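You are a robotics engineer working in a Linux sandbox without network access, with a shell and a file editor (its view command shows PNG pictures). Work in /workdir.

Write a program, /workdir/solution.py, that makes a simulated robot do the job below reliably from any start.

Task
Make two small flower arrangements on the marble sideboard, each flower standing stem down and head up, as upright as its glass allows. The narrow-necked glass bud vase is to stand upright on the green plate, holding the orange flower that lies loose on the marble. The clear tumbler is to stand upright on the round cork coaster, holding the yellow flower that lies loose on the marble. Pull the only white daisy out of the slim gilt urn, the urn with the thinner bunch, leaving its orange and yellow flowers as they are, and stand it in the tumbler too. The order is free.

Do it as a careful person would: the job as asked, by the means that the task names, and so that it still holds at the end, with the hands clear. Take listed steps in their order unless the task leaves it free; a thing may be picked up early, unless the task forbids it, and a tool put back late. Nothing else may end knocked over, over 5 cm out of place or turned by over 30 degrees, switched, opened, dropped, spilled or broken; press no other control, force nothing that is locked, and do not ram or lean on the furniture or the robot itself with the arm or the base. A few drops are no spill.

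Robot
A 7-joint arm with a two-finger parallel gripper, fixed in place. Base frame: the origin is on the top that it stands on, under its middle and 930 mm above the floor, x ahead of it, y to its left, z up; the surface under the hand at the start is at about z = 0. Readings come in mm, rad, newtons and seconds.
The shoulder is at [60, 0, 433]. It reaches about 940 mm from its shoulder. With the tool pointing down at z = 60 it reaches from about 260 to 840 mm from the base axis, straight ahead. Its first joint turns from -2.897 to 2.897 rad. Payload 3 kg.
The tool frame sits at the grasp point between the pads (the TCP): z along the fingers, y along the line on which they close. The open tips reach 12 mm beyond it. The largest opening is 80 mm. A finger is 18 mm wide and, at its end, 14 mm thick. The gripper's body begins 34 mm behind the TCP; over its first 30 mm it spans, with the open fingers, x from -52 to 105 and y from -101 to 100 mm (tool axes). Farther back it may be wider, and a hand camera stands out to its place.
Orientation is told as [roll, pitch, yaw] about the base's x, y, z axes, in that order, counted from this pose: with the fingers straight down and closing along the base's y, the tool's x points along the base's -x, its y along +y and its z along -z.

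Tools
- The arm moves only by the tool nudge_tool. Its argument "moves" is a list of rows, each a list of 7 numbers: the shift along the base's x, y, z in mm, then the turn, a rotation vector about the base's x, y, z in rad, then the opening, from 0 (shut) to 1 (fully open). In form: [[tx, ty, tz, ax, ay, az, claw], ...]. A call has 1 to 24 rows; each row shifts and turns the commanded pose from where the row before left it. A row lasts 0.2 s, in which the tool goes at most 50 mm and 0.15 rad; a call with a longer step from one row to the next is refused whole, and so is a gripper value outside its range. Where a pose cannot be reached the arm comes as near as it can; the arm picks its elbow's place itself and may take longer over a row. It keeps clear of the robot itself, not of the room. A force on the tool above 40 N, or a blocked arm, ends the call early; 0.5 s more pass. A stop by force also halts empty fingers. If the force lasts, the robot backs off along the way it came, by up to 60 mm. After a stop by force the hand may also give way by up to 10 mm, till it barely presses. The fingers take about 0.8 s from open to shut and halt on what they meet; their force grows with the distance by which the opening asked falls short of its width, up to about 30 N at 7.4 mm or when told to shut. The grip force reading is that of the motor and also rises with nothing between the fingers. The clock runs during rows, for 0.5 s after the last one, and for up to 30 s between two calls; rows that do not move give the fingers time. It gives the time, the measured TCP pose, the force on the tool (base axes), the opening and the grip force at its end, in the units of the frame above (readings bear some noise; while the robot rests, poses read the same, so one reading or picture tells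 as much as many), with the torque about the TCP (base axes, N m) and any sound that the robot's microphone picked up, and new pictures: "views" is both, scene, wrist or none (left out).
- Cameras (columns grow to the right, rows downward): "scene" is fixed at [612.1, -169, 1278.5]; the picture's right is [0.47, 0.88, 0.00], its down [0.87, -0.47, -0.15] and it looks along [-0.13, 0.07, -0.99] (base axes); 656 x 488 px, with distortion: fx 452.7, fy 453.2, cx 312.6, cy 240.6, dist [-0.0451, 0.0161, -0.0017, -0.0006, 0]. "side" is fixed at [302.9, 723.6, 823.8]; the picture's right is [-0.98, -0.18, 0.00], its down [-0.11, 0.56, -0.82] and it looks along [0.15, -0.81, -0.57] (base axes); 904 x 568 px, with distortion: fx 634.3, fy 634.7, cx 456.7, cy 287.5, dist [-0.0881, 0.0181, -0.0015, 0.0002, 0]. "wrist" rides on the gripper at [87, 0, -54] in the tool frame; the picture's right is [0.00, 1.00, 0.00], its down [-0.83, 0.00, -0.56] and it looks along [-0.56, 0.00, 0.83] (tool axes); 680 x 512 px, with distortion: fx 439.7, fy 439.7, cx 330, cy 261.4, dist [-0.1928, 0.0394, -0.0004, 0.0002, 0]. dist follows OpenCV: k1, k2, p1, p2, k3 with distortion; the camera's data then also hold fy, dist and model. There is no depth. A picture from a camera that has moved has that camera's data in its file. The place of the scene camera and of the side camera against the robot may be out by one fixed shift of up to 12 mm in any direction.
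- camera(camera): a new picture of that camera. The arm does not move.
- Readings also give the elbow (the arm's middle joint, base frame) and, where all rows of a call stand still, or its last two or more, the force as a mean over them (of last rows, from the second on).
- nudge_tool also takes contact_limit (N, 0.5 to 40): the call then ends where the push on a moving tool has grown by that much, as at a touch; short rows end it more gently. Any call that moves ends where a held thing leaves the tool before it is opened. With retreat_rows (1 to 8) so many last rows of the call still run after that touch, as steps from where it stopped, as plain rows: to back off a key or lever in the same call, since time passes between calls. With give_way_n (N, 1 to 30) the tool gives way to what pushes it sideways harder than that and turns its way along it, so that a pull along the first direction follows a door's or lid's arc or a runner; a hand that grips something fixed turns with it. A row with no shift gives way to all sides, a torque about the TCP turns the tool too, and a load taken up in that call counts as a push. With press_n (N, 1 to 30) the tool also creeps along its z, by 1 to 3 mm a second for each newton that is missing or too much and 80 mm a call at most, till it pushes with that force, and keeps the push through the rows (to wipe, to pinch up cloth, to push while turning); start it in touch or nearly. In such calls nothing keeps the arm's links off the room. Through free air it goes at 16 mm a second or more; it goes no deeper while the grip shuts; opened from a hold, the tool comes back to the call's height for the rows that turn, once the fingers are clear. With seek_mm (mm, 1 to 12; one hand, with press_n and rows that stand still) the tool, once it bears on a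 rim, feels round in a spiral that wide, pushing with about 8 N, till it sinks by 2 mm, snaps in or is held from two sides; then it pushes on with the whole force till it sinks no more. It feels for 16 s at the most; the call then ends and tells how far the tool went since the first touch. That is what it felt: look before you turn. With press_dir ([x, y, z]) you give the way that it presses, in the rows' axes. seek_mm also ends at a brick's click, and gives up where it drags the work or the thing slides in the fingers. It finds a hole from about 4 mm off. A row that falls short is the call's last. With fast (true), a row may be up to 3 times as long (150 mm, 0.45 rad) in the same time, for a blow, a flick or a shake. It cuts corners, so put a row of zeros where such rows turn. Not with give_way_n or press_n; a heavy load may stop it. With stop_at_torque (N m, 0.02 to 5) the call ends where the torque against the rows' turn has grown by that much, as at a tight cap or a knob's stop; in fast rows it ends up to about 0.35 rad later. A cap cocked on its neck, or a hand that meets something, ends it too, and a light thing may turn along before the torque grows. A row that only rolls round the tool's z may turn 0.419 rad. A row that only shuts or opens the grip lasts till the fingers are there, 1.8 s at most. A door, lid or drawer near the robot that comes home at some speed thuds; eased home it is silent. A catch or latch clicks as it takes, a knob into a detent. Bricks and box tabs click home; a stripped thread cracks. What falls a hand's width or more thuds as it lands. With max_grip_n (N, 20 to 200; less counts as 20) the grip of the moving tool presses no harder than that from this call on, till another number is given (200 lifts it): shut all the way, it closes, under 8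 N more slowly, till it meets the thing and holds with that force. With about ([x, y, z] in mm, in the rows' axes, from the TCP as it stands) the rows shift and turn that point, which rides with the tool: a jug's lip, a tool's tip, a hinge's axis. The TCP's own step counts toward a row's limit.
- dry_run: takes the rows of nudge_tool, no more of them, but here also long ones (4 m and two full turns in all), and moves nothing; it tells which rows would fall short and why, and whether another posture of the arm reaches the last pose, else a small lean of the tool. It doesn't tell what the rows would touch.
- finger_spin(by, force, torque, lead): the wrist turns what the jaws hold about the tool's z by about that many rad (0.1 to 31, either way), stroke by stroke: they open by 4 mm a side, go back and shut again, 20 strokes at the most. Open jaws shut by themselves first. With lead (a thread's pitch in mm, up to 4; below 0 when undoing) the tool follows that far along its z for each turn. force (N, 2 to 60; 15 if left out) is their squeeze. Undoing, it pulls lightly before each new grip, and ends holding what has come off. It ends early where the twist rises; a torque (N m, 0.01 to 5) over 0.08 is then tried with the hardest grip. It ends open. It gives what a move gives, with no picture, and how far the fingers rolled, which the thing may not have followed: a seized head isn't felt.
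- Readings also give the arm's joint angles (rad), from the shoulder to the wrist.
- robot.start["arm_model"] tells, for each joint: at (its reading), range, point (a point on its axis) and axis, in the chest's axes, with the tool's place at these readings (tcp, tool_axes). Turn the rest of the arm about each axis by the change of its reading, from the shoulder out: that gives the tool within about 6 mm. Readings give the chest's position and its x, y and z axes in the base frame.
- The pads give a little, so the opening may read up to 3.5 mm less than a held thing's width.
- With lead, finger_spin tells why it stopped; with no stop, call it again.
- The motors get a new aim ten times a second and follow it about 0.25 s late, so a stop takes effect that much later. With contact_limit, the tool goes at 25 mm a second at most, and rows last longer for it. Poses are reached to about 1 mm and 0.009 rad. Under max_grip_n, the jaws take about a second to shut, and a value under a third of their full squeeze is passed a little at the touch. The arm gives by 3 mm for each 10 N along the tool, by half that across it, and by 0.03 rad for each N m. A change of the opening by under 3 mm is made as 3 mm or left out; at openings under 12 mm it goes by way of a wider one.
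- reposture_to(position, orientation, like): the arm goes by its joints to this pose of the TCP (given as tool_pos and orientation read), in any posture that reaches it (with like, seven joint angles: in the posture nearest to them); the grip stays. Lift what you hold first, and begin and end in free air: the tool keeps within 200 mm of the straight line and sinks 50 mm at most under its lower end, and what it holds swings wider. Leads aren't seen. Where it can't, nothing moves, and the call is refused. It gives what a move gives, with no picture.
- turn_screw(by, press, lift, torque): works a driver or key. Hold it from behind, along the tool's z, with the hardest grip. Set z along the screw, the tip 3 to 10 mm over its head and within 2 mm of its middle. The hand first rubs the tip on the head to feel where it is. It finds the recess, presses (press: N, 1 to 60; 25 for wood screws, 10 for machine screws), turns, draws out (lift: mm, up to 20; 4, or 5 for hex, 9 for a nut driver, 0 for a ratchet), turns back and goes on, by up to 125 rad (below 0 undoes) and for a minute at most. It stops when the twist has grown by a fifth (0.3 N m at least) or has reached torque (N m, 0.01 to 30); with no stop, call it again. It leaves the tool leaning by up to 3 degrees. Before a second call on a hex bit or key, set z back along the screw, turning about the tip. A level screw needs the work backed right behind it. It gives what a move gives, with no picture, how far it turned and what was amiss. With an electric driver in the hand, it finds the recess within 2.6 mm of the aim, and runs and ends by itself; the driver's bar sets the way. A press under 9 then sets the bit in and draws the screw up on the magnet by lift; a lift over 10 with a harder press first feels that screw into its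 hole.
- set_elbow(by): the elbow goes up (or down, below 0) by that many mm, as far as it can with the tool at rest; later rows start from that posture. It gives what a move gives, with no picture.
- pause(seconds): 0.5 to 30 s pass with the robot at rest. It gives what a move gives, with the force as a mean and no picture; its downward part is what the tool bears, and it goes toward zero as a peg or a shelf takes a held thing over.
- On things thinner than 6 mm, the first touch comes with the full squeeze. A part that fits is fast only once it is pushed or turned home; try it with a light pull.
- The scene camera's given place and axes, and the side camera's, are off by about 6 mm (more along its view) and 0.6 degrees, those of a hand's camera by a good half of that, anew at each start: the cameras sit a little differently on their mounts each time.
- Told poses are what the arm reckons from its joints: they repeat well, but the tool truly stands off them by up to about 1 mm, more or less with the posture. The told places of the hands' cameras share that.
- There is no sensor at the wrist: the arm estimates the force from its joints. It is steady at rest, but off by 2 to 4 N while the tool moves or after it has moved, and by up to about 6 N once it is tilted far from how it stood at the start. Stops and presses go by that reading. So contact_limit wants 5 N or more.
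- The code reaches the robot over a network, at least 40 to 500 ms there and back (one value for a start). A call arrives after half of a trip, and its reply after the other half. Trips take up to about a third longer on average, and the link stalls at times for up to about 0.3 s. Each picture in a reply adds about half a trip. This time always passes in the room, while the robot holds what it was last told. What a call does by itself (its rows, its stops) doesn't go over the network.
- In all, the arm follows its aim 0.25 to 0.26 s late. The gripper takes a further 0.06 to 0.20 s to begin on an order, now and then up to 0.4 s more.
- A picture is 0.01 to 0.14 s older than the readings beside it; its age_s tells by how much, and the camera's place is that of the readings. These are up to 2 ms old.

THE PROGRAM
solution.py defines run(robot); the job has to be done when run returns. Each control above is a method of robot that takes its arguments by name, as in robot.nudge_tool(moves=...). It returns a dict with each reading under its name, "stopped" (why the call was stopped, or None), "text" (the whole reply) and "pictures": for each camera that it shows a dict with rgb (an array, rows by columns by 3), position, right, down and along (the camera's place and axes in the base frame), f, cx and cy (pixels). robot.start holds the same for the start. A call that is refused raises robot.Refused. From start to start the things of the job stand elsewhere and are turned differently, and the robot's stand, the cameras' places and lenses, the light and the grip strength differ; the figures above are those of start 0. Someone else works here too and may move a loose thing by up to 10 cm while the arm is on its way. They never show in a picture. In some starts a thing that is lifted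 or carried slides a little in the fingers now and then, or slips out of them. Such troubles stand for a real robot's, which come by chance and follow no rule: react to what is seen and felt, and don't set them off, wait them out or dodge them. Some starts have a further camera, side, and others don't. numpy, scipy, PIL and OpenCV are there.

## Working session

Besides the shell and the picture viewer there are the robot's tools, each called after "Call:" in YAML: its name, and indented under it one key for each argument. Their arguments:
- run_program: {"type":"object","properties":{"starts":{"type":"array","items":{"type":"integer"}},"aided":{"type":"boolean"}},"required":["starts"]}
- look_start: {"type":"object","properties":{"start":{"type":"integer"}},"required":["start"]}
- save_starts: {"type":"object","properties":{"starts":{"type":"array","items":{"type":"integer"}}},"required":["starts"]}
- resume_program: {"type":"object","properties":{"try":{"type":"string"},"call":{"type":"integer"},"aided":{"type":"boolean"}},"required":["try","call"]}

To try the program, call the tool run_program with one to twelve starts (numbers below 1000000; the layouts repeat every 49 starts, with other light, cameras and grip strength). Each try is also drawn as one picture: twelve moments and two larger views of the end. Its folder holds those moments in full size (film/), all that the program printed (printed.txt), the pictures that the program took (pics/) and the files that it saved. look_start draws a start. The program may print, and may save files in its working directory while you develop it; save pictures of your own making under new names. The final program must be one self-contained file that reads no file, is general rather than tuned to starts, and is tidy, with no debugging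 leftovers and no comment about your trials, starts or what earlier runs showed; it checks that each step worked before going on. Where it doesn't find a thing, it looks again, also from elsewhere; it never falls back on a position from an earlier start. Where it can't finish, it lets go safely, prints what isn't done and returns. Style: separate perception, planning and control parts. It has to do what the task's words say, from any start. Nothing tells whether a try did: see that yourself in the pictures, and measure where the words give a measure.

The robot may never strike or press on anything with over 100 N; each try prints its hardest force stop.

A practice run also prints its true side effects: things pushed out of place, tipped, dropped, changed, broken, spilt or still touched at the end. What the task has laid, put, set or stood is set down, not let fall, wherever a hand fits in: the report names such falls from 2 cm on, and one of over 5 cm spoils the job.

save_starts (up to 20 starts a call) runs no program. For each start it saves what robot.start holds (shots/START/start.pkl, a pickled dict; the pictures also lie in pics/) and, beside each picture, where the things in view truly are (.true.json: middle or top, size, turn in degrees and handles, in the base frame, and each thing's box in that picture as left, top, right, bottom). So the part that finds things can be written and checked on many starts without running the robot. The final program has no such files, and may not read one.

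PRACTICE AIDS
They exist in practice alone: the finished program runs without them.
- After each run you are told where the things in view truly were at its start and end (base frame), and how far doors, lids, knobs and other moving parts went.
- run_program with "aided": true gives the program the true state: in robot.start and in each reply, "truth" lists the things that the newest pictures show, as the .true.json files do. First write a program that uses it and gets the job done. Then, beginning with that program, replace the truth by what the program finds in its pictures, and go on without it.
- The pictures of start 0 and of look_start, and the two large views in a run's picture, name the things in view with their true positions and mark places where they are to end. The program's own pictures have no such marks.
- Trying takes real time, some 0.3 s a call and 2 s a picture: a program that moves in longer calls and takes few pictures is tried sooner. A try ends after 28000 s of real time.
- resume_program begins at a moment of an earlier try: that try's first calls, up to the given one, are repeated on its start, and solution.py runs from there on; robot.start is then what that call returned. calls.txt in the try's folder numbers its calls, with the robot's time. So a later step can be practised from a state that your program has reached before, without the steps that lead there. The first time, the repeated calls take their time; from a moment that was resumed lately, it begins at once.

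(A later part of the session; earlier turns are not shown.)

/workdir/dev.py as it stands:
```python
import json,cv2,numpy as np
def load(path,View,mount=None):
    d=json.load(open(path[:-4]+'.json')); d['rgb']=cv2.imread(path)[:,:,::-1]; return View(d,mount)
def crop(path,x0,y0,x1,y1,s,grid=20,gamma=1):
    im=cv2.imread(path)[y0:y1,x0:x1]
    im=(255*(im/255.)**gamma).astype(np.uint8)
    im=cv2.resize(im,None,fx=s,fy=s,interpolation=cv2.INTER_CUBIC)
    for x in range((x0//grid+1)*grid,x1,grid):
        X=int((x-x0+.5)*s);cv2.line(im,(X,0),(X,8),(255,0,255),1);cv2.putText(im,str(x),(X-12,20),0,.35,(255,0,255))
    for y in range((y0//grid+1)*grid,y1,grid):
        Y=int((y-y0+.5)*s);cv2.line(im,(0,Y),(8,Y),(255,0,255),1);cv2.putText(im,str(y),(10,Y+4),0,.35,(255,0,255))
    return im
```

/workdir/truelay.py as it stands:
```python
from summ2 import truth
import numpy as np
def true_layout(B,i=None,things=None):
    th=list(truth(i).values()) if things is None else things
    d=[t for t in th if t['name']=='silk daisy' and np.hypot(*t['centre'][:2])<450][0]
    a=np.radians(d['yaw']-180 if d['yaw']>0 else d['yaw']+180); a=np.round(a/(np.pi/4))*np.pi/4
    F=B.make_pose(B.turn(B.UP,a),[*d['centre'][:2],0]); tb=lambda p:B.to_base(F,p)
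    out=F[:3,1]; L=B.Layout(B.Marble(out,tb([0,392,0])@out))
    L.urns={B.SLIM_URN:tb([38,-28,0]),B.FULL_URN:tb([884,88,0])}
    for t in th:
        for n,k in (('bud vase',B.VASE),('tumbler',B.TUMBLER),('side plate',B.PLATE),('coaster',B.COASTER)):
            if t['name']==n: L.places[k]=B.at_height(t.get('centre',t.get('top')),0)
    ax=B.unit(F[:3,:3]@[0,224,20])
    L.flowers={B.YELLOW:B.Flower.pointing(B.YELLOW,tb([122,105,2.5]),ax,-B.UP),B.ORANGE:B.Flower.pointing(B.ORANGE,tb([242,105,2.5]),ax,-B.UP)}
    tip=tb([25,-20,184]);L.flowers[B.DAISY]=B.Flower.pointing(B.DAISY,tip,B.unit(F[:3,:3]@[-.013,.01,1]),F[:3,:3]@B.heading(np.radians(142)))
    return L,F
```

```bash
cd /workdir; ls; wc -l src/*; cat src/00_head.py src/10_geometry.py src/15_things.py
```

```text
base.py
carve.npz
circ.pkl
dev.py
ds.py
f1.txt
f2.txt
feas.py
kin_test.py
lg.py
mont.py
mounts.pkl
pics
runs
shots
solution.py
src
start0
summ.py
summ2.py
t.py
t2.py
t3.py
truelay.py
v
x
   18 src/00_head.py
  121 src/10_geometry.py
  158 src/15_things.py
  193 src/20_camera.py
  158 src/22_rounds.py
  143 src/24_flowers.py
  112 src/30_arm.py
  161 src/32_room.py
  226 src/34_search.py
  248 src/36_moves.py
   86 src/40_control.py
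 1624 total
"""Makes two small flower arrangements on a marble sideboard.

The parts, in order: geometry, the things and their sizes, perception (pictures
to places), planning (places to motions), control (motions to robot calls) and
the job itself, which looks, acts and checks step by step.
"""

import copy
import heapq
from dataclasses import dataclass, field
from functools import cached_property

import cv2
import numpy as np
from scipy import ndimage, optimize
from scipy.spatial.transform import Rotation


# =============================================================================
# Geometry (mm and rad, base frame; a pose is a 4 x 4 matrix)
# =============================================================================

UP = np.array([0.0, 0.0, 1.0])
TOOL_DOWN = np.diag([-1.0, 1.0, -1.0])


def unit(v):
    v = np.asarray(v, float)
    return v / np.maximum(np.linalg.norm(v, axis=-1, keepdims=True), 1e-12)


def norm(v):
    return float(np.linalg.norm(v))


def at_height(p, z):
    return np.array([p[0], p[1], z], float)


def level_gap(a, b):
    return float(np.hypot(a[0] - b[0], a[1] - b[1]))


def heading(angle):
    return np.array([np.cos(angle), np.sin(angle), 0.0])


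def leaning(azimuth, tilt):
    """The downward direction, tilted towards an azimuth."""
    return heading(azimuth) * np.sin(tilt) - UP * np.cos(tilt)


def bearing(v):
    return float(np.arctan2(v[1], v[0]))


def wrap(angle):
    return (angle + np.pi) % (2 * np.pi) - np.pi


def angle_between(a, b):
    return float(np.arccos(np.clip(unit(a) @ unit(b), -1, 1)))


def turn(axis, angle):
    return Rotation.from_rotvec(unit(axis) * angle).as_matrix()


def turn_between(a, b):
    """The shortest turn that takes direction a to direction b."""
    return turn(np.cross(a, b), angle_between(a, b))


def rotvec(matrix):
    return Rotation.from_matrix(matrix).as_rotvec()


def make_pose(axes, position):
    pose = np.eye(4)
    pose[:3, :3] = axes
    pose[:3, 3] = position
    return pose


def tool_axes(along, closing):
    """Tool axes with the fingers along one direction, closing as near as may be along another."""
    z = unit(along)
    y = unit(closing - (closing @ z) * z)
    return np.column_stack([np.cross(y, z), y, z])


def shifted(pose, shift):
    return make_pose(pose[:3, :3], pose[:3, 3] + shift)


def turned_about(pose, matrix, pivot):
    return make_pose(matrix @ pose[:3, :3], pivot + matrix @ (pose[:3, 3] - pivot))


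def to_base(pose, points):
    return np.asarray(points, float) @ pose[:3, :3].T + pose[:3, 3]


def to_local(pose, points):
    return (np.asarray(points, float) - pose[:3, 3]) @ pose[:3, :3]


def blend(a, b, part):
    step = Rotation.from_rotvec(rotvec(b[:3, :3] @ a[:3, :3].T) * part).as_matrix()
    return make_pose(step @ a[:3, :3], a[:3, 3] + part * (b[:3, 3] - a[:3, 3]))


def pose_gap(a, b):
    return norm(b[:3, 3] - a[:3, 3]), norm(rotvec(b[:3, :3] @ a[:3, :3].T))


def poses_between(a, b, step_mm, step_rad):
    distance, angle = pose_gap(a, b)
    count = max(1, int(np.ceil(max(distance / step_mm, angle / step_rad))))
    return [blend(a, b, (k + 1) / count) for k in range(count)]


def circle_points(centre, radius, count):
    angles = np.linspace(0, 2 * np.pi, count, endpoint=False)
    return centre + radius * np.column_stack([np.cos(angles), np.sin(angles), np.zeros(count)])


def ball_points(centre, radius):
    rings = [circle_points(UP * np.sin(rise), np.cos(rise), 16) for rise in np.linspace(-1.3, 1.3, 7)]
    return centre + radius * np.vstack(rings)


def nearest_to_rays(origins, directions):
    """The point that lies nearest to some rays, and its greatest distance from one."""
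    across = [np.eye(3) - np.outer(d, d) for d in unit(directions)]
    point = np.linalg.lstsq(sum(across), sum(m @ o for m, o in zip(across, origins)), rcond=None)[0]
    return point, max(norm(m @ (point - o)) for m, o in zip(across, origins))


# =============================================================================
# The things and their sizes
# =============================================================================

@dataclass(frozen=True)
class Round:
    """A round thing, known in pictures by the circle of its upper edge."""
    name: str
    radius: float
    height: float
    floor: float    # height of the face that it carries things on
    rings: tuple    # its outline, as rings: inner, outer, low, high, rounding


@dataclass(frozen=True)
class Urn:
    name: str
    looks: tuple    # where petals are, and are not: inner, outer, height, weight
    rings: tuple


@dataclass(frozen=True)
class Kind:
    """A kind of flower. Lengths run along the stem from its tip."""
    name: str
    length: float   # to the middle of the head
    knee: float     # to the bend in the stem
    bend: float
    hold: float     # to where the fingers take it

    def points(self, distance):
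        """Points of the stem, in the flower's frame."""
        upper = np.maximum(np.asarray(distance, float) - self.knee, 0)
        return np.stack([upper * np.sin(self.bend), 0 * upper, distance - upper * (1 - np.cos(self.bend))], axis=-1)

    def ring(self, distance, radius, count):
        """Points round the upper stem, in the flower's frame."""
        return self.points(distance) + circle_points(np.zeros(3), radius, count) @ turn([0, 1, 0], self.bend).T


VASE = Round('bud vase', 11.3, 150.0, 12.0, ((0, 15, 0, 68, 20), (0, 0, 60, 138, 14)))
TUMBLER = Round('tumbler', 39.0, 92.0, 12.0, ((0, 38, 0, 90, 3),))
PLATE = Round('green plate', 100.0, 19.0, 6.0, ((0, 96, 0, 4, 3), (75, 97, 0, 17, 3)))
COASTER = Round('cork coaster', 50.0, 6.0, 6.0, ((0, 48, 0, 4, 2),))
SWAY = Round('room that a flower may fall into', 0.0, 0.0, 0.0, ((0, 150, 130, 240, 45),))
SUPPORT = {VASE: PLATE, TUMBLER: COASTER}
TUMBLER_TAPER, RIM_WIDTH = 0.06, 4.5

SLIM_URN = Urn('slim urn', ((100, 128, 360, 1.0), (72, 92, 235, 0.8), (142, 165, 350, -0.8), (0, 55, 250, -1.0)),
               ((0, 72, 0, 100, 5), (0, 70, 120, 240, 30), (0, 108, 290, 300, 36), (116, 116, 330, 366, 31)))
FULL_URN = Urn('full urn', ((120, 155, 340, 1.0), (0, 45, 5, 0.7), (190, 220, 340, -0.9), (75, 105, 0, -0.4)),
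               ((0, 72, 0, 100, 5), (0, 80, 130, 240, 35), (0, 0, 330, 330, 182)))
HOLDER_FLOOR, HOLDER_TOP, BUNCH_TOP = 184.0, 236.0, 397.0
HOLDER_PLAY = 0.016     # the lean of a stem in its hole of the urn's holder

ORANGE = Kind('orange flower', 222.0, 120.0, 0.0, 172.0)
YELLOW = Kind('yellow flower', 222.0, 120.0, 0.0, 172.0)
DAISY = Kind('white daisy', 262.0, 120.0, 0.218, 208.0)
GLASS_FOR = {YELLOW: TUMBLER, DAISY: TUMBLER, ORANGE: VASE}
STEM_RADIUS, HEAD_RADIUS = 2.5, 33.0
LEAF_DEPTH = 30.0       # the leaves begin this far below the middle of a head
DISC_RISE, DISC_RADIUS = 5.0, 8.5       # the daisy's yellow disc, above the middle of its head
RESTING_HEAD = 22.5     # the middle of a lying flower's head above the marble
MARBLE_DEPTH, WORK_LENGTH = 692.0, 1000.0
MIRROR_FRAME = 62.0     # how far the mirror's frame stands out from the wall


@dataclass
class Flower:
    """A flower's frame has its origin at the tip, z up the stem and x the way that the stem bends."""
    kind: Kind
    frame: np.ndarray

    @classmethod
    def pointing(cls, kind, tip, axis, bend_way):
        return cls(kind, make_pose(tool_axes(axis, np.cross(axis, bend_way)), tip))

    @property
    def tip(self):
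        return self.frame[:3, 3]

    @property
    def axis(self):
        return self.frame[:3, 2]

    @property
    def upper_axis(self):
        return self.axis * np.cos(self.kind.bend) + self.frame[:3, 0] * np.sin(self.kind.bend)

    @property
    def head(self):
        return self.at(self.kind.length)

    def at(self, distance):
        return to_base(self.frame, self.kind.points(distance))

    def moved(self, pose):
        return Flower(self.kind, pose @ self.frame)

    def in_frame(self, pose):
        return self.moved(np.linalg.inv(pose))


@dataclass
class Marble:
    """The sideboard's top: a strip between the wall and the front edge."""
    outward: np.ndarray
    front: float

    @property
    def back(self):
        return self.front - MARBLE_DEPTH

    @property
    def along(self):
        """The way along the wall that lies ahead of the robot."""
        across = np.cross(UP, self.outward)
        return across * np.sign(across[0])

    def holds(self, points, margin=0.0):
        depth = np.asarray(points) @ self.outward
        return (depth > self.back + margin) & (depth < self.front - margin)


@dataclass
class Layout:
    """Where things are believed to be. A place is the middle of a thing's foot."""
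    marble: Marble = None
    urns: dict = field(default_factory=dict)
    places: dict = field(default_factory=dict)
    flowers: dict = field(default_factory=dict)

    def surface(self, points):
        """The height of the marble, the coaster or the plate under some points."""
        heights = np.zeros(np.shape(points)[:-1])
        for support in SUPPORT.values():
            if support in self.places:
                out = np.linalg.norm((points - self.places[support])[..., :2], axis=-1) / support.radius
                heights = np.where(out < 1, np.interp(out, [0.65, 1], [support.floor, support.height]), heights)
        return heights

    def floor_of(self, holder):
        """The middle and the radius of the floor on which stems stand in a glass or urn."""
        if holder is SLIM_URN:
            return self.urns[holder] + UP * HOLDER_FLOOR, 45.0
        return self.places[holder] + UP * holder.floor, 31.0 if holder is TUMBLER else 24.0

    def holder_of(self, flower):
        """The glass or urn that a flower stands in, if any."""
        if flower.axis[2] > 0.5:
            for glass in SUPPORT:
                if glass in self.places and level_gap(flower.tip, self.places[glass]) < 36 and flower.tip[2] < 50:
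                    return glass
            if level_gap(flower.tip, self.urns[SLIM_URN]) < 60 and flower.tip[2] < HOLDER_TOP:
                return SLIM_URN
        return None
```

```bash
cd /workdir; cat src/20_camera.py src/22_rounds.py
```

```text
# =============================================================================
# Perception: pictures
# =============================================================================

def ramp(value, low, high):
    """0 at low, 1 at high, straight between."""
    return np.clip((value - low) / (high - low), 0, 1)


def within(value, low, high, edge):
    return ramp(value, low - edge, low) * ramp(value, high + edge, high)


def blurred(image, sigma):
    return cv2.GaussianBlur(image, (0, 0), sigma)


def white_balanced(rgb):
    """A picture scaled so that the marble, or whatever else is pale, is neutral and of brightness 1."""
    pixels = rgb[::4, ::4].reshape(-1, 3) + np.float32(1)
    high, low = pixels.max(axis=1), pixels.min(axis=1)
    pale = pixels[(low > 0.66 * high) & (high > 90) & (high < 250)]
    if len(pale) < 50:
        return (rgb + np.float32(1)) / np.float32(170)
    white = np.median(pale / pale.mean(axis=1, keepdims=True), axis=0) * np.median(pale)
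    return np.minimum((rgb + 1.0) / white, 256 / white.max()).astype(np.float32)


class Mount:
    """How the wrist camera truly sits against its told place, learned from circles seen from several sides."""

    SPREAD = np.array([3.0] * 3 + [0.005] * 3)

    def __init__(self):
        self.error = np.zeros(6)
        self.pose = np.eye(4)
        self.series = []    # each a centre's height and the rays that saw it while it stood still

    @staticmethod
    def correction(error):
        return make_pose(Rotation.from_rotvec(error[3:]).as_matrix(), error[:3])

    def misses(self, error):
        """By how many times their noise the rays of each series miss their common centre."""
        correction, out = self.correction(error), [error / self.SPREAD]
        for height, sightings in self.series:
            poses = np.array([told @ correction for told, _ in sightings])
            rays = np.einsum('nij,nj->ni', poses[:, :3, :3], [ray for _, ray in sightings])
            lengths = (height - poses[:, 2, 3]) / rays[:, 2]
            hits = poses[:, :2, 3] + rays[:, :2] * lengths[:, None]
            weights = -rays[:, 2:] / (0.4 + lengths[:, None] / 700)
            out.append(((hits - (weights ** 2 * hits).sum(0) / (weights ** 2).sum()) * weights).ravel())
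        return np.concatenate(out)

    def adjust(self):
        self.error = optimize.least_squares(self.misses, self.error, x_scale=self.SPREAD, loss='soft_l1').x
        self.pose = self.correction(self.error)


class View:
    """A picture with its camera, and maps of how well each pixel matches a material."""

    def __init__(self, picture, mount=None):
        self.rgb = white_balanced(np.asarray(picture['rgb'])[:, :, :3])
        axes = Rotation.from_matrix(np.column_stack([picture['right'], picture['down'], picture['along']]))
        self.told, self.mount = make_pose(axes.as_matrix(), picture['position']), mount
        self.trust = 0.25 if mount is None else 1.0     # a fixed camera's place is known only roughly
        self.focal = np.array([picture['f'], picture.get('fy', picture['f'])], float)
        self.middle = np.array([picture['cx'], picture['cy']], float)
        self.dist = np.array(picture.get('dist', np.zeros(5)), float)
        self.size = np.array(self.rgb.shape[1::-1])
        self.widest = np.abs(self.undistort(np.array([[0, 0], [0, 1], [1, 0], [1, 1]]) * self.size)).max(axis=0) * 1.05
        self.open = np.pad(np.ones(self.size[::-1] - 4, np.float32), 2)

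    @property
    def pose(self):
        return self.told if self.mount is None else self.told @ self.mount.pose

    @property
    def eye(self):
        return self.pose[:3, 3]

    def distort(self, flat):
        k1, k2, p1, p2, k3 = self.dist
        x, y = flat[..., 0], flat[..., 1]
        r2 = x * x + y * y
        gain = 1 + r2 * (k1 + r2 * (k2 + r2 * k3))
        return np.stack([x * gain + 2 * p1 * x * y + p2 * (r2 + 2 * x * x),
                         y * gain + 2 * p2 * x * y + p1 * (r2 + 2 * y * y)], axis=-1)

    def undistort(self, pixels):
        target = (np.asarray(pixels, float) - self.middle) / self.focal
        flat = target.copy()
        for _ in range(20):
            flat = np.clip(flat + target - self.distort(flat), -1.6, 1.6)
        return flat

    def project(self, points):
        """Pixels (column, row) of points; those out of sight fall just outside the picture."""
        local = to_local(self.pose, points)
        flat = np.clip(local[..., :2] / np.maximum(local[..., 2:], 1e-3), -self.widest, self.widest)
        return self.distort(flat) * self.focal + self.middle

    def rays(self, pixels):
        flat = self.undistort(pixels)
        return unit(np.concatenate([flat, np.ones_like(flat[..., :1])], axis=-1)) @ self.pose[:3, :3].T

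    def on_level(self, point, z):
        """Where the sight of a point meets the level plane at height z."""
        return self.eye + (point - self.eye) * (z - self.eye[2]) / (point[2] - self.eye[2])

    def mm_per_pixel(self, points):
        return np.linalg.norm(points - self.eye, axis=-1) / self.focal[0]

    def without(self, bodies):
        """The same view, with the pixels hidden on which some convex bodies (sets of points) appear."""
        view = copy.copy(self)
        view.open = self.open.copy()
        for points in bodies:
            ahead = points[to_local(self.pose, points)[:, 2] > 15]
            if len(ahead) > len(points) / 2:
                cv2.fillConvexPoly(view.open, cv2.convexHull(self.project(ahead).astype(np.int32)), 0.0)
        return view

    @staticmethod
    def read(image, pixels):
        return ndimage.map_coordinates(image, pixels.reshape(-1, 2).T[::-1], order=1).reshape(pixels.shape[:-1])

    def sample(self, image, points):
        """A map's values at points, and how far each point is in open sight."""
        pixels = self.project(points)
        return self.read(image, pixels), self.read(self.open, pixels)

    def shows(self, points):
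        return self.read(self.open, self.project(points)) > 0.99

    @cached_property
    def hsv(self):
        return cv2.split(cv2.cvtColor(blurred(self.rgb, 0.7), cv2.COLOR_RGB2HSV))

    @cached_property
    def light(self):
        return self.rgb.mean(axis=2)

    @cached_property
    def marble(self):
        _, saturation, value = self.hsv
        return ramp(saturation, 0.16, 0.09) * ramp(value, 0.3, 0.5)

    @cached_property
    def glaze(self):
        hue, saturation, value = self.hsv
        return within(hue, 100, 140, 20) * ramp(saturation, 0.05, 0.36) * ramp(value, 0.12, 0.25)

    @cached_property
    def cork(self):
        hue, saturation, value = self.hsv
        return within(hue, 22, 42, 10) * ramp(saturation, 0.05, 0.36) * ramp(saturation, 0.72, 0.6) * ramp(value, 0.25, 0.45)

    @cached_property
    def petal(self):
        hue, saturation, value = self.hsv
        return within(hue, 15, 47, 4) * ramp(saturation, 0.62, 0.78) * ramp(value, 0.1, 0.25)

    @cached_property
    def discs(self):
        """The middles of daisies, yellow spots amid white: column, row and radius in pixels."""
        hue, saturation, value = self.hsv
        _, _, stats, middles = cv2.connectedComponentsWithStats(((self.petal > 0.5) & (hue > 33)).astype(np.uint8))
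        white, found = ramp(saturation, 0.3, 0.2) * ramp(value, 0.15, 0.3), []
        for (_, _, width, height, area), middle in zip(stats[1:], middles[1:]):
            radius = max(width, height) / 2
            if area > 12 and area > 1.2 * radius ** 2:
                around = np.sort(self.read(white, middle + circle_points(np.zeros(3), 1.45 * radius + 1.5, 16)[:, :2]))
                if around[2:].mean() > 0.85:
                    found.append((*middle, radius))
        return np.array(found).reshape(-1, 3)

    def dark_lines(self, width):
        """How much darker than their surroundings the lines up to so many pixels wide are, as a share."""
        size = 2 * int(width / 2 + 2) + 1
        light = blurred(self.light, 0.6)
        return 1 - light / cv2.morphologyEx(light, cv2.MORPH_CLOSE, cv2.getStructuringElement(cv2.MORPH_ELLIPSE, (size, size)))

    def stems(self, scale):
        """Stems seen at so many mm per pixel: from near they are green, from afar just thin and dark."""
        hue, saturation, value = self.hsv
        green = within(hue, 62, 104, 8) * ramp(saturation, 0.25, 0.45) * ramp(value, 0.6, 0.42)
        warm = ramp(hue, 58, 48) * ramp(saturation, 0.25, 0.4)
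        thin = ramp(self.dark_lines(3 * STEM_RADIUS / scale), 0.15, 0.6) * (1 - warm)
        return np.maximum(green, thin).astype(np.float32)


# =============================================================================
# Perception: the marble, the urns and the round things
# =============================================================================

class Chart:
    """A level grid of points, on which pictures are laid out as seen from straight above."""

    def __init__(self, corner, along, lengths, pitch):
        first, second = (np.arange(0, length + pitch, pitch) for length in lengths)
        self.points = at_height(corner, 0) + first[:, None, None] * along + second[None, :, None] * np.cross(UP, along)
        self.pitch = pitch

    @classmethod
    def around(cls, middle, reach, pitch):
        return cls(np.asarray(middle) - reach, heading(0), (2 * reach, 2 * reach), pitch)

    @classmethod
    def over(cls, marble, pitch, margin=0.0):
        """The marble ahead of the robot, as far as the arm reaches."""
        side = marble.outward @ np.cross(UP, marble.along)
        corner = marble.outward * (marble.back - margin if side > 0 else marble.front + margin) + marble.along * (60 - margin)
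        return cls(corner, marble.along, (WORK_LENGTH + 2 * margin, MARBLE_DEPTH + 2 * margin), pitch)

    def lay(self, view, image, z):
        return [layer.astype(np.float32) for layer in view.sample(image, self.points + UP * z)]

    def ring(self, inner, outer):
        reach = int(outer / self.pitch) + 1
        radii = np.hypot(*np.mgrid[-reach:reach + 1, -reach:reach + 1])
        kernel = ramp(radii, inner / self.pitch - 0.5, inner / self.pitch + 0.5) * ramp(outer / self.pitch - radii, -0.5, 0.5)
        return (kernel / kernel.sum()).astype(np.float32)

    @staticmethod
    def gather(layer, kernel):
        """The mean of a layer's open part under a kernel, and the share that is open."""
        values, seen = layer
        total, share = (cv2.filter2D(part, -1, kernel, borderType=cv2.BORDER_CONSTANT) for part in (values * seen, seen))
        return total / np.maximum(share, 0.05), share

    def peak(self, score):
        index = np.unravel_index(np.argmax(score), score.shape)
        return self.points[index], float(score[index])


def find_marble(views):
    """The marble, from its front edge: the straight border, near the robot, between a pale strip and the floor."""
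    chart, votes = Chart((-100, -900, 0), heading(0), (1100, 1800), 7.0), 0
    for view in views:
        floor = 1 - np.maximum.reduce([view.marble, view.glaze, view.petal])
        values, seen = chart.lay(view, view.marble - floor, 0)
        votes = votes + values * seen
    votes, points = np.clip(votes, -1, 1).ravel(), chart.points.reshape(-1, 3)
    step, origin = 2.0, 800
    edges = origin + np.arange(int(MARBLE_DEPTH / 2 / step))
    best, marble = 1500.0, None
    for angle in np.radians(np.arange(0.1, 360, 0.4)):
        below = np.cumsum(np.bincount(np.round(points @ heading(angle) / step).astype(int) + origin, votes, 2 * origin))
        contrast = sum(weight * (2 * below[edges] - below[edges - band] - below[edges + band])
                       for band, weight in ((200, 0.25), (12, 4.0)))
        if contrast.max() > best:
            best, marble = contrast.max(), Marble(heading(angle), (np.argmax(contrast) + 0.5) * step)
    return marble


def find_urn(views, marble, urn, others=()):
    """The place, apart from other urns, at which an urn's rings best match the petals and gilt in some pictures."""
    chart, score = Chart.over(marble, 4.0, 200.0), 0
    for inner, outer, z, weight in urn.looks:
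        means, shares = zip(*(chart.gather(chart.lay(view, view.petal, z), chart.ring(inner, outer)) for view in views))
        trust = np.array(shares) * np.array([view.trust for view in views])[:, None, None]
        score = score + weight * (trust * (np.array(means) - 0.3)).sum(axis=0) / (trust.sum(axis=0) + 0.1)
    allowed = marble.holds(chart.points, 100)
    for other in others:
        allowed &= np.linalg.norm(chart.points - other, axis=-1) > 330
    place, strength = chart.peak(score * allowed)
    return place if strength > 0.45 else None


@dataclass
class Circle:
    centre: np.ndarray
    radius: float
    share: float    # of its outline that was seen


def circle_matches(view, thing, chart, z):
    """How much each point of a chart looks like the centre of a thing's upper edge at height z."""
    radius = thing.radius
    if thing in SUPPORT:
        blur = float(np.median(view.mm_per_pixel(chart.points[::8, ::8] + UP * z)))
        half = max(1.6, 0.8 * blur, 0.6 * chart.pitch)
        layer = chart.lay(view, ramp(view.dark_lines(RIM_WIDTH / blur), 0.04, 0.4), z)
        on, share = chart.gather(layer, chart.ring(radius - half, radius + half))
        beside = [chart.gather(layer, chart.ring(radius + low * half, radius + high * half))[0] for low, high in ((-4, -2), (2, 4))]
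        return (on - 0.5 * sum(beside)) * ramp(share, 0.2, 0.6)
    layer = chart.lay(view, view.glaze if thing is PLATE else view.cork, z)
    inside, share = chart.gather(layer, chart.ring(0.75 * radius, radius))
    return (inside - chart.gather(layer, chart.ring(radius, 1.25 * radius))[0]) * ramp(share, 0.2, 0.6)


def sharpest(responses, offsets):
    """For each row of responses, the offset of the greatest one, between samples, and its size."""
    index = np.clip(responses.argmax(axis=1), 1, responses.shape[1] - 2)
    before, top, after = (responses[np.arange(len(index)), index + k] for k in (-1, 0, 1))
    nudge = np.clip(0.5 * (before - after) / np.minimum(before - 2 * top + after, -1e-9), -1, 1)
    return offsets[index] + nudge * (offsets[1] - offsets[0]), top


def trace_circle(view, thing, centre):
    """Fits a circle to a thing's edge, found along spokes from about its centre."""
    spokes, radius = circle_points(np.zeros(3), 1.0, 72), thing.radius
    blur = float(view.mm_per_pixel(centre))
    side = max(RIM_WIDTH * 0.6, 2.2 * blur)
    for reach in (2.0 + 2.0 * blur + 0.02 * radius, 1.0 + 1.2 * blur):
        offsets = np.linspace(-reach, reach, 25)
        image = view.light if thing in SUPPORT else view.glaze if thing is PLATE else view.cork
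        image = blurred(image, max(0.6, 0.7 / blur))
        (inner, seen_in), (middle, _), (outer, seen_out) = (
            view.sample(image, centre + spokes[:, None] * (radius + offsets + shift)[:, None]) for shift in (-side, 0, side))
        if thing in SUPPORT:
            found, _ = sharpest((inner + outer) / 2 - middle, offsets)
            beside = np.minimum(inner, outer)
            clear = ((middle < 0.88 * beside) & (beside > 0.3)).any(axis=1)
        else:
            found, contrast = sharpest(ndimage.gaussian_filter1d(-np.gradient(middle, axis=1), 1.5), offsets)
            clear = (inner - outer).max(axis=1) > 0.45
        clear &= (seen_in * seen_out).min(axis=1) > 0.99
        terms, good = np.column_stack([spokes[:, :2], np.ones(len(spokes))]), clear
        for limit in (2.5, 1.5, 1.0):
            if good.sum() < 18:
                return None
            change = np.linalg.lstsq(terms[good], found[good], rcond=None)[0]
            good = clear & (np.abs(terms @ change - found) < limit * (0.3 + 0.5 * blur + 0.008 * radius))
        centre, radius = centre + [*change[:2], 0], radius + change[2]
    return Circle(centre, radius, good.mean())


def find_circle(view, thing, layout, near=None, reach=20.0):
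    """A thing's upper edge in a picture, within reach of a place or else anywhere on the marble."""
    pitch = min(thing.radius / 8, 4.0) if thing not in SUPPORT else 1.0 if near is not None else 1.6
    chart = Chart.over(layout.marble, pitch) if near is None else Chart.around(near, reach + 1.4 * thing.radius, pitch)
    allowed = layout.marble.holds(chart.points, 25)
    if near is not None:
        allowed &= np.linalg.norm(chart.points[..., :2] - near[:2], axis=-1) < reach
    z = thing.height + (near[2] if near is not None else 0.0)
    score = circle_matches(view, thing, chart, z) * allowed
    for _ in range(3):
        place, strength = chart.peak(score)
        if strength < 0.15:
            break
        ground = min(layout.surface(place), PLATE.floor) if thing in SUPPORT else 0.0
        circle = trace_circle(view, thing, view.on_level(at_height(place, z), ground + thing.height))
        if circle and abs(circle.radius - thing.radius) < 0.07 * thing.radius + 0.5 and circle.share > 0.45:
            return circle
        score[np.linalg.norm(chart.points - place, axis=-1) < thing.radius] = 0
    return None
```

```bash
cd /workdir; cat src/24_flowers.py; cat ds.py; cat lg.py
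```

```text
# =============================================================================
# Perception: flowers
# =============================================================================

class FlowerSearch:
    """Finds a flower in some pictures by shaking many guesses and keeping those that match best.

    The flower stands in a holder (a glass or the slim urn) or, with none, lies on the marble.
    """

    def __init__(self, views, layout, kind, holder, about, known=()):
        self.views, self.layout, self.kind, self.holder = views, layout, kind, holder
        self.random = np.random.default_rng(2)
        self.scales = [float(view.mm_per_pixel(about)) for view in views]
        self.stems = [view.stems(scale) for view, scale in zip(views, self.scales)]
        for view, scale, stems in zip(views, self.scales, self.stems):
            for other in known:
                line = view.project(other.at(np.linspace(0, other.kind.length, 20))).astype(np.int32)
                cv2.polylines(stems, [line], False, 0.0, int(2.6 * STEM_RADIUS / scale) + 2)

    def settle(self, tips, axes, bends):
        """Frames (n, 4, 4) as near to the given tips, stems and bends as the flower can rest."""
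        layout, kind = self.layout, self.kind
        if self.holder is None:
            bow, _, span = kind.points(kind.length)
            axes = unit(axes * [1, 1, 0])
            bends = unit(bends - axes * (axes * bends).sum(axis=1, keepdims=True))
            low, high = layout.surface(tips) + STEM_RADIUS, layout.surface(tips + axes * span) + RESTING_HEAD
            rise = np.maximum(high - low - bow * bends[:, 2], 0) / span
            tips, axes = np.column_stack([tips[:, :2], low]), axes * np.sqrt(1 - rise[:, None] ** 2) + UP * rise[:, None]
        else:
            floor, radius = layout.floor_of(self.holder)
            out = (tips - floor) * [1, 1, 0]
            tips = floor + unit(out) * np.minimum(np.linalg.norm(out, axis=1, keepdims=True), radius)
            if self.holder is SLIM_URN:
                axes = unit(UP + HOLDER_PLAY * unit(bends * [1, 1, 0]))
        frames = np.tile(np.eye(4), (len(tips), 1, 1))
        across = unit(np.cross(axes, bends))
        frames[:, :3] = np.stack([np.cross(across, axes), across, axes, tips], axis=-1)
        return frames

    def guesses(self, count=12000):
        """Random ways to stand in the holder, mostly against its rim."""
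        (floor, radius), random = self.layout.floor_of(self.holder), self.random
        tips, tops, bends = (unit(random.normal(size=(count, 3)) * [1, 1, 0]) for _ in range(3))
        tips = floor + tips * radius * random.random((count, 1)) ** 0.4
        if self.holder is SLIM_URN:
            return self.settle(tips, tops, bends)
        tops *= (self.holder.radius - 4) * random.random((count, 1)) ** 0.15
        return self.settle(tips, unit(floor + tops + UP * (self.holder.height - self.holder.floor) - tips), bends)

    def lying_guesses(self, count=60000):
        """Random ways to lie along lines through pairs of stem pixels on the marble."""
        spots = [np.zeros((0, 3))]
        for view, stems in zip(self.views, self.stems):
            rays = view.rays(np.argwhere(stems * view.open > 0.6)[::2, ::-1])
            rays = rays[rays[:, 2] < -0.2]
            spots.append(view.eye + rays * (10 - view.eye[2]) / rays[:, 2:])
        spots = np.vstack(spots)
        spots = spots[self.layout.marble.holds(spots, 5) & (np.linalg.norm(spots, axis=1) < WORK_LENGTH)]
        first, second = spots[self.random.integers(len(spots), size=(2, count))] if len(spots) else np.zeros((2, 1, 3))
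        spare = self.kind.length - LEAF_DEPTH - np.linalg.norm(second - first, axis=1)
        keep = np.flatnonzero((spare > 0) & (spare < 130))[:12000]
        axes = unit(second - first)[keep]
        tips = first[keep] - axes * (spare[keep] * self.random.random(len(keep)))[:, None]
        return self.settle(tips, axes, self.random.normal(size=axes.shape))

    def shaken(self, frames, spread, copies):
        frames = np.repeat(frames, copies, axis=0)
        shake = self.random.normal(size=(4, len(frames), 3)) * spread * self.random.random((len(frames), 1))
        axes, pivot = frames[:, :3, 2], self.kind.points(self.kind.length)
        bends = frames[:, :3, 0] + shake[2] / 8
        rolled = self.settle(frames[:, :3, 3], axes, bends)
        tips = frames[:, :3, 3] + (frames[:, :3, :3] - rolled[:, :3, :3]) @ pivot * (self.holder is SLIM_URN)
        tips += shake[0] + axes * shake[3][:, :1] * 2 * (self.holder is None)
        return self.settle(tips, unit(axes * 170 + shake[1] - shake[0]), bends)

    def matches(self, frames, blur):
        """How well the stems, heads and tips of frames match the pictures, blurred by so many mm."""
        kind, total, weight = self.kind, 0, 1e-3
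        first = 100.0 if self.holder is SLIM_URN else 4.0
        parts = [kind.points(np.linspace(first, kind.length - LEAF_DEPTH - 6, 18)),
                 kind.points([kind.length + DISC_RISE]) if kind is DAISY else kind.ring(kind.length, 22.0, 6),
                 kind.ring(kind.length - 18, 7.0, 3), kind.points(np.array([1.0, -1.0]) * max(blur, 2.0))]
        points = np.einsum('nij,mj->nmi', frames[:, :3, :3], np.vstack(parts)) + frames[:, None, :3, 3]
        cuts = np.cumsum([len(part) for part in parts[:-1]])
        for view, scale, stems in zip(self.views, self.scales, self.stems):
            sigma = max(blur, 2.0, 0.9 * scale)
            pixels = view.project(points)
            stem, head, leaves, tip = np.split(pixels, cuts, axis=1)
            soft = blurred(stems, sigma / scale)
            on_stem = np.tanh(view.read(soft - blurred(stems, (2.5 * sigma + 3) / scale), stem) * (0.35 + 0.75 * sigma)) / 0.76
            if kind is DAISY:
                discs = view.discs[np.abs(np.log(view.discs[:, 2] * scale / DISC_RADIUS)) < 0.7]
                away = np.linalg.norm(head[:, :, None] - discs[:, :2], axis=-1).min(axis=-1, initial=1e3) * scale
                on_head = 1 / (1 + (away / (1.5 * sigma)) ** 2)
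            else:
                on_head = view.read(blurred(view.petal, max(blur, 4.0) / scale), head)
            on_leaves = view.read(blurred(np.maximum(view.petal, ramp(view.light, 0.45, 0.25)), 4.0 / scale), leaves)
            on_tip = view.read(soft, tip) * [1, -1] * max(1.0, 0.45 * sigma) * 2
            seen = np.split(view.read(view.open, pixels), cuts, axis=1)
            seen[3] = seen[3].min(axis=1, keepdims=True)
            total = total + view.trust * np.array([(on * part).mean(axis=1) for on, part in zip((on_stem, on_head, on_leaves, on_tip), seen)])
            weight = weight + view.trust * np.array([0.2 + 0.8 * part.mean(axis=1) for part in seen])
        return total / weight

    def scores(self, frames, blur):
        weights = [1.0, 0.3, 0.15, 0.25] if self.holder is None else [1.0, 0.7, 0.0, 0.0]
        scores = weights @ self.matches(frames, blur)
        if self.holder is SLIM_URN:     # its stems bend away from its axis
            out = unit((frames[:, :3] @ [*self.kind.points(self.kind.length), 1] - self.layout.urns[SLIM_URN]) * [1, 1, 0])
            scores -= 3 * (1 - (out * frames[:, :3, 0]).sum(axis=1))
        return scores

    def best(self, frames, widest=7.0):
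        """The best flower that comes of some first guesses, and how well its stem and its head match."""
        if not len(frames):
            return None, 0.0, 0.0
        for blur in (7.0, 5.0, 3.5, 2.5, 1.6, 1.0, 0.5):
            if blur <= widest:
                kept = frames[np.argsort(-self.scores(frames, blur))[:int(20 + 15 * blur)]]
                frames = np.concatenate([kept, self.shaken(kept, blur, 1500 // len(kept))])
        frame = frames[np.argmax(self.scores(frames, 0.5))]
        stem, head = self.matches(frame[None], 0.5)[:2, 0]
        return Flower(self.kind, frame), float(stem), float(head)

    def refined(self, flower, spread):
        return self.best(self.shaken(flower.frame[None], spread, 4000), max(spread / 2, 2.5))


def petal_hue(views, flower):
    """The hue of a marigold's petals in the picture that shows most of them, and their area in square mm."""
    hue, most = 0.0, 0.0
    for view in views:
        spot = np.zeros(view.open.shape, np.uint8)
        cv2.fillConvexPoly(spot, cv2.convexHull(view.project(ball_points(flower.head, HEAD_RADIUS)).astype(np.int32)), 1)
        petals = spot * view.open * view.petal > 0.9
        area = petals.sum() * view.mm_per_pixel(flower.head) ** 2 * view.trust
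        if area > most:
            hue, most = float(np.median(view.hsv[0][petals])), area
    return hue, most


import base as B, numpy as np, cv2, glob, pickle, time, lg
from dev import load
from truelay import true_layout
np.set_printoptions(precision=1,suppress=True,linewidth=220)
def shot_view(i,cam='scene'):
    s=pickle.load(open(f'shots/{i}/start.pkl','rb')); v=B.View(s['pictures'][cam]); return v.without(B.robot_outline(np.array(s['joint angles']),80))
def view(e,mount=None):
    v=load(e['file'],B.View,(mount or B.Mount()) if e['camera']=='wrist' else None)
    if 'joints' in e: q=e['joints']
    else:
        P=B.postures(e['pose']); q=P[np.argmin(np.abs(P[:,2])+0.3*np.abs(P[:,4]))]
    return v.without(B.robot_outline(q,e['opening']))
RUNS=['runs/017_start%d'%i for i in range(1,7)]+['runs/016_start1','runs/016_start2']
def num(r): return int(r.split('start')[1])
SURV=[r for r in sorted(glob.glob('runs/018_start*'),key=num)]+RUNS[:6]
def survey_views(r,mount=None):
    log=lg.read(r); seen={}
    for e in log:
        if e['label'][:5] in('looko','scene') and e['label'] not in seen: seen[e['label']]=e
    return [view(e,mount) for e in seen.values()]
def true_mount(r):
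    m=B.Mount(); m.error=pickle.load(open('mounts.pkl','rb'))[r]; m.pose=m.correction(m.error); return m
def show(v,gain=170,gamma=1.0):
    return (255*np.clip(v.rgb*gain/255,0,1)**gamma).astype(np.uint8)[:,:,::-1].copy()
def dots(im,v,pts,col=(255,0,255),s=1,off=(0,0)):
    for p in v.project(np.atleast_2d(pts)): cv2.circle(im,tuple(((p-off+.5)*s).astype(int)),1,col,-1)
def zoom(v,centre,half,size=460,gamma=1.0):
    c=v.project(centre); h=int(half/v.mm_per_pixel(centre)); im=show(v,gamma=gamma); off=c.astype(int)-h
    im=cv2.copyMakeBorder(im,900,900,900,900,0)[off[1]+900:off[1]+900+2*h,off[0]+900:off[0]+900+2*h]; s=size/(2*h)
    return cv2.resize(im,(size,size),interpolation=cv2.INTER_CUBIC),dict(s=s,off=off)
import pickle,glob,json,numpy as np,cv2,os
def read(run):
    """log entries of a run with their picture files"""
    log=pickle.load(open(f'{run}/log.pkl','rb'))
    files=[f for f in sorted(glob.glob(f'{run}/pics/*.png'),key=lambda f:int(os.path.basename(f).split('_')[0])) if not os.path.basename(f).startswith('000')]
    assert len(files)>=len(log),(run,len(files),len(log))
    for e,f in zip(log,files):
        e['file']=f; assert e['camera'] in f
    return log
def pick(run,*labels):
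    L=read(run); return [e for l in labels for e in L if e['label']==l]
if __name__=='__main__':
    import sys
    from mont import mont
    out,cols,scale=sys.argv[1],int(sys.argv[2]),float(sys.argv[3]); runs=[a for a in sys.argv[4:] if a.startswith('runs/')]; labels=[a for a in sys.argv[4:] if not a.startswith('runs/')]
    es=[e for r in runs for e in pick(r,*labels)]
    mont([e['file'] for e in es],cols,out,scale,[e['file'].split('/')[1][4:]+' '+e['label'] for e in es])
```

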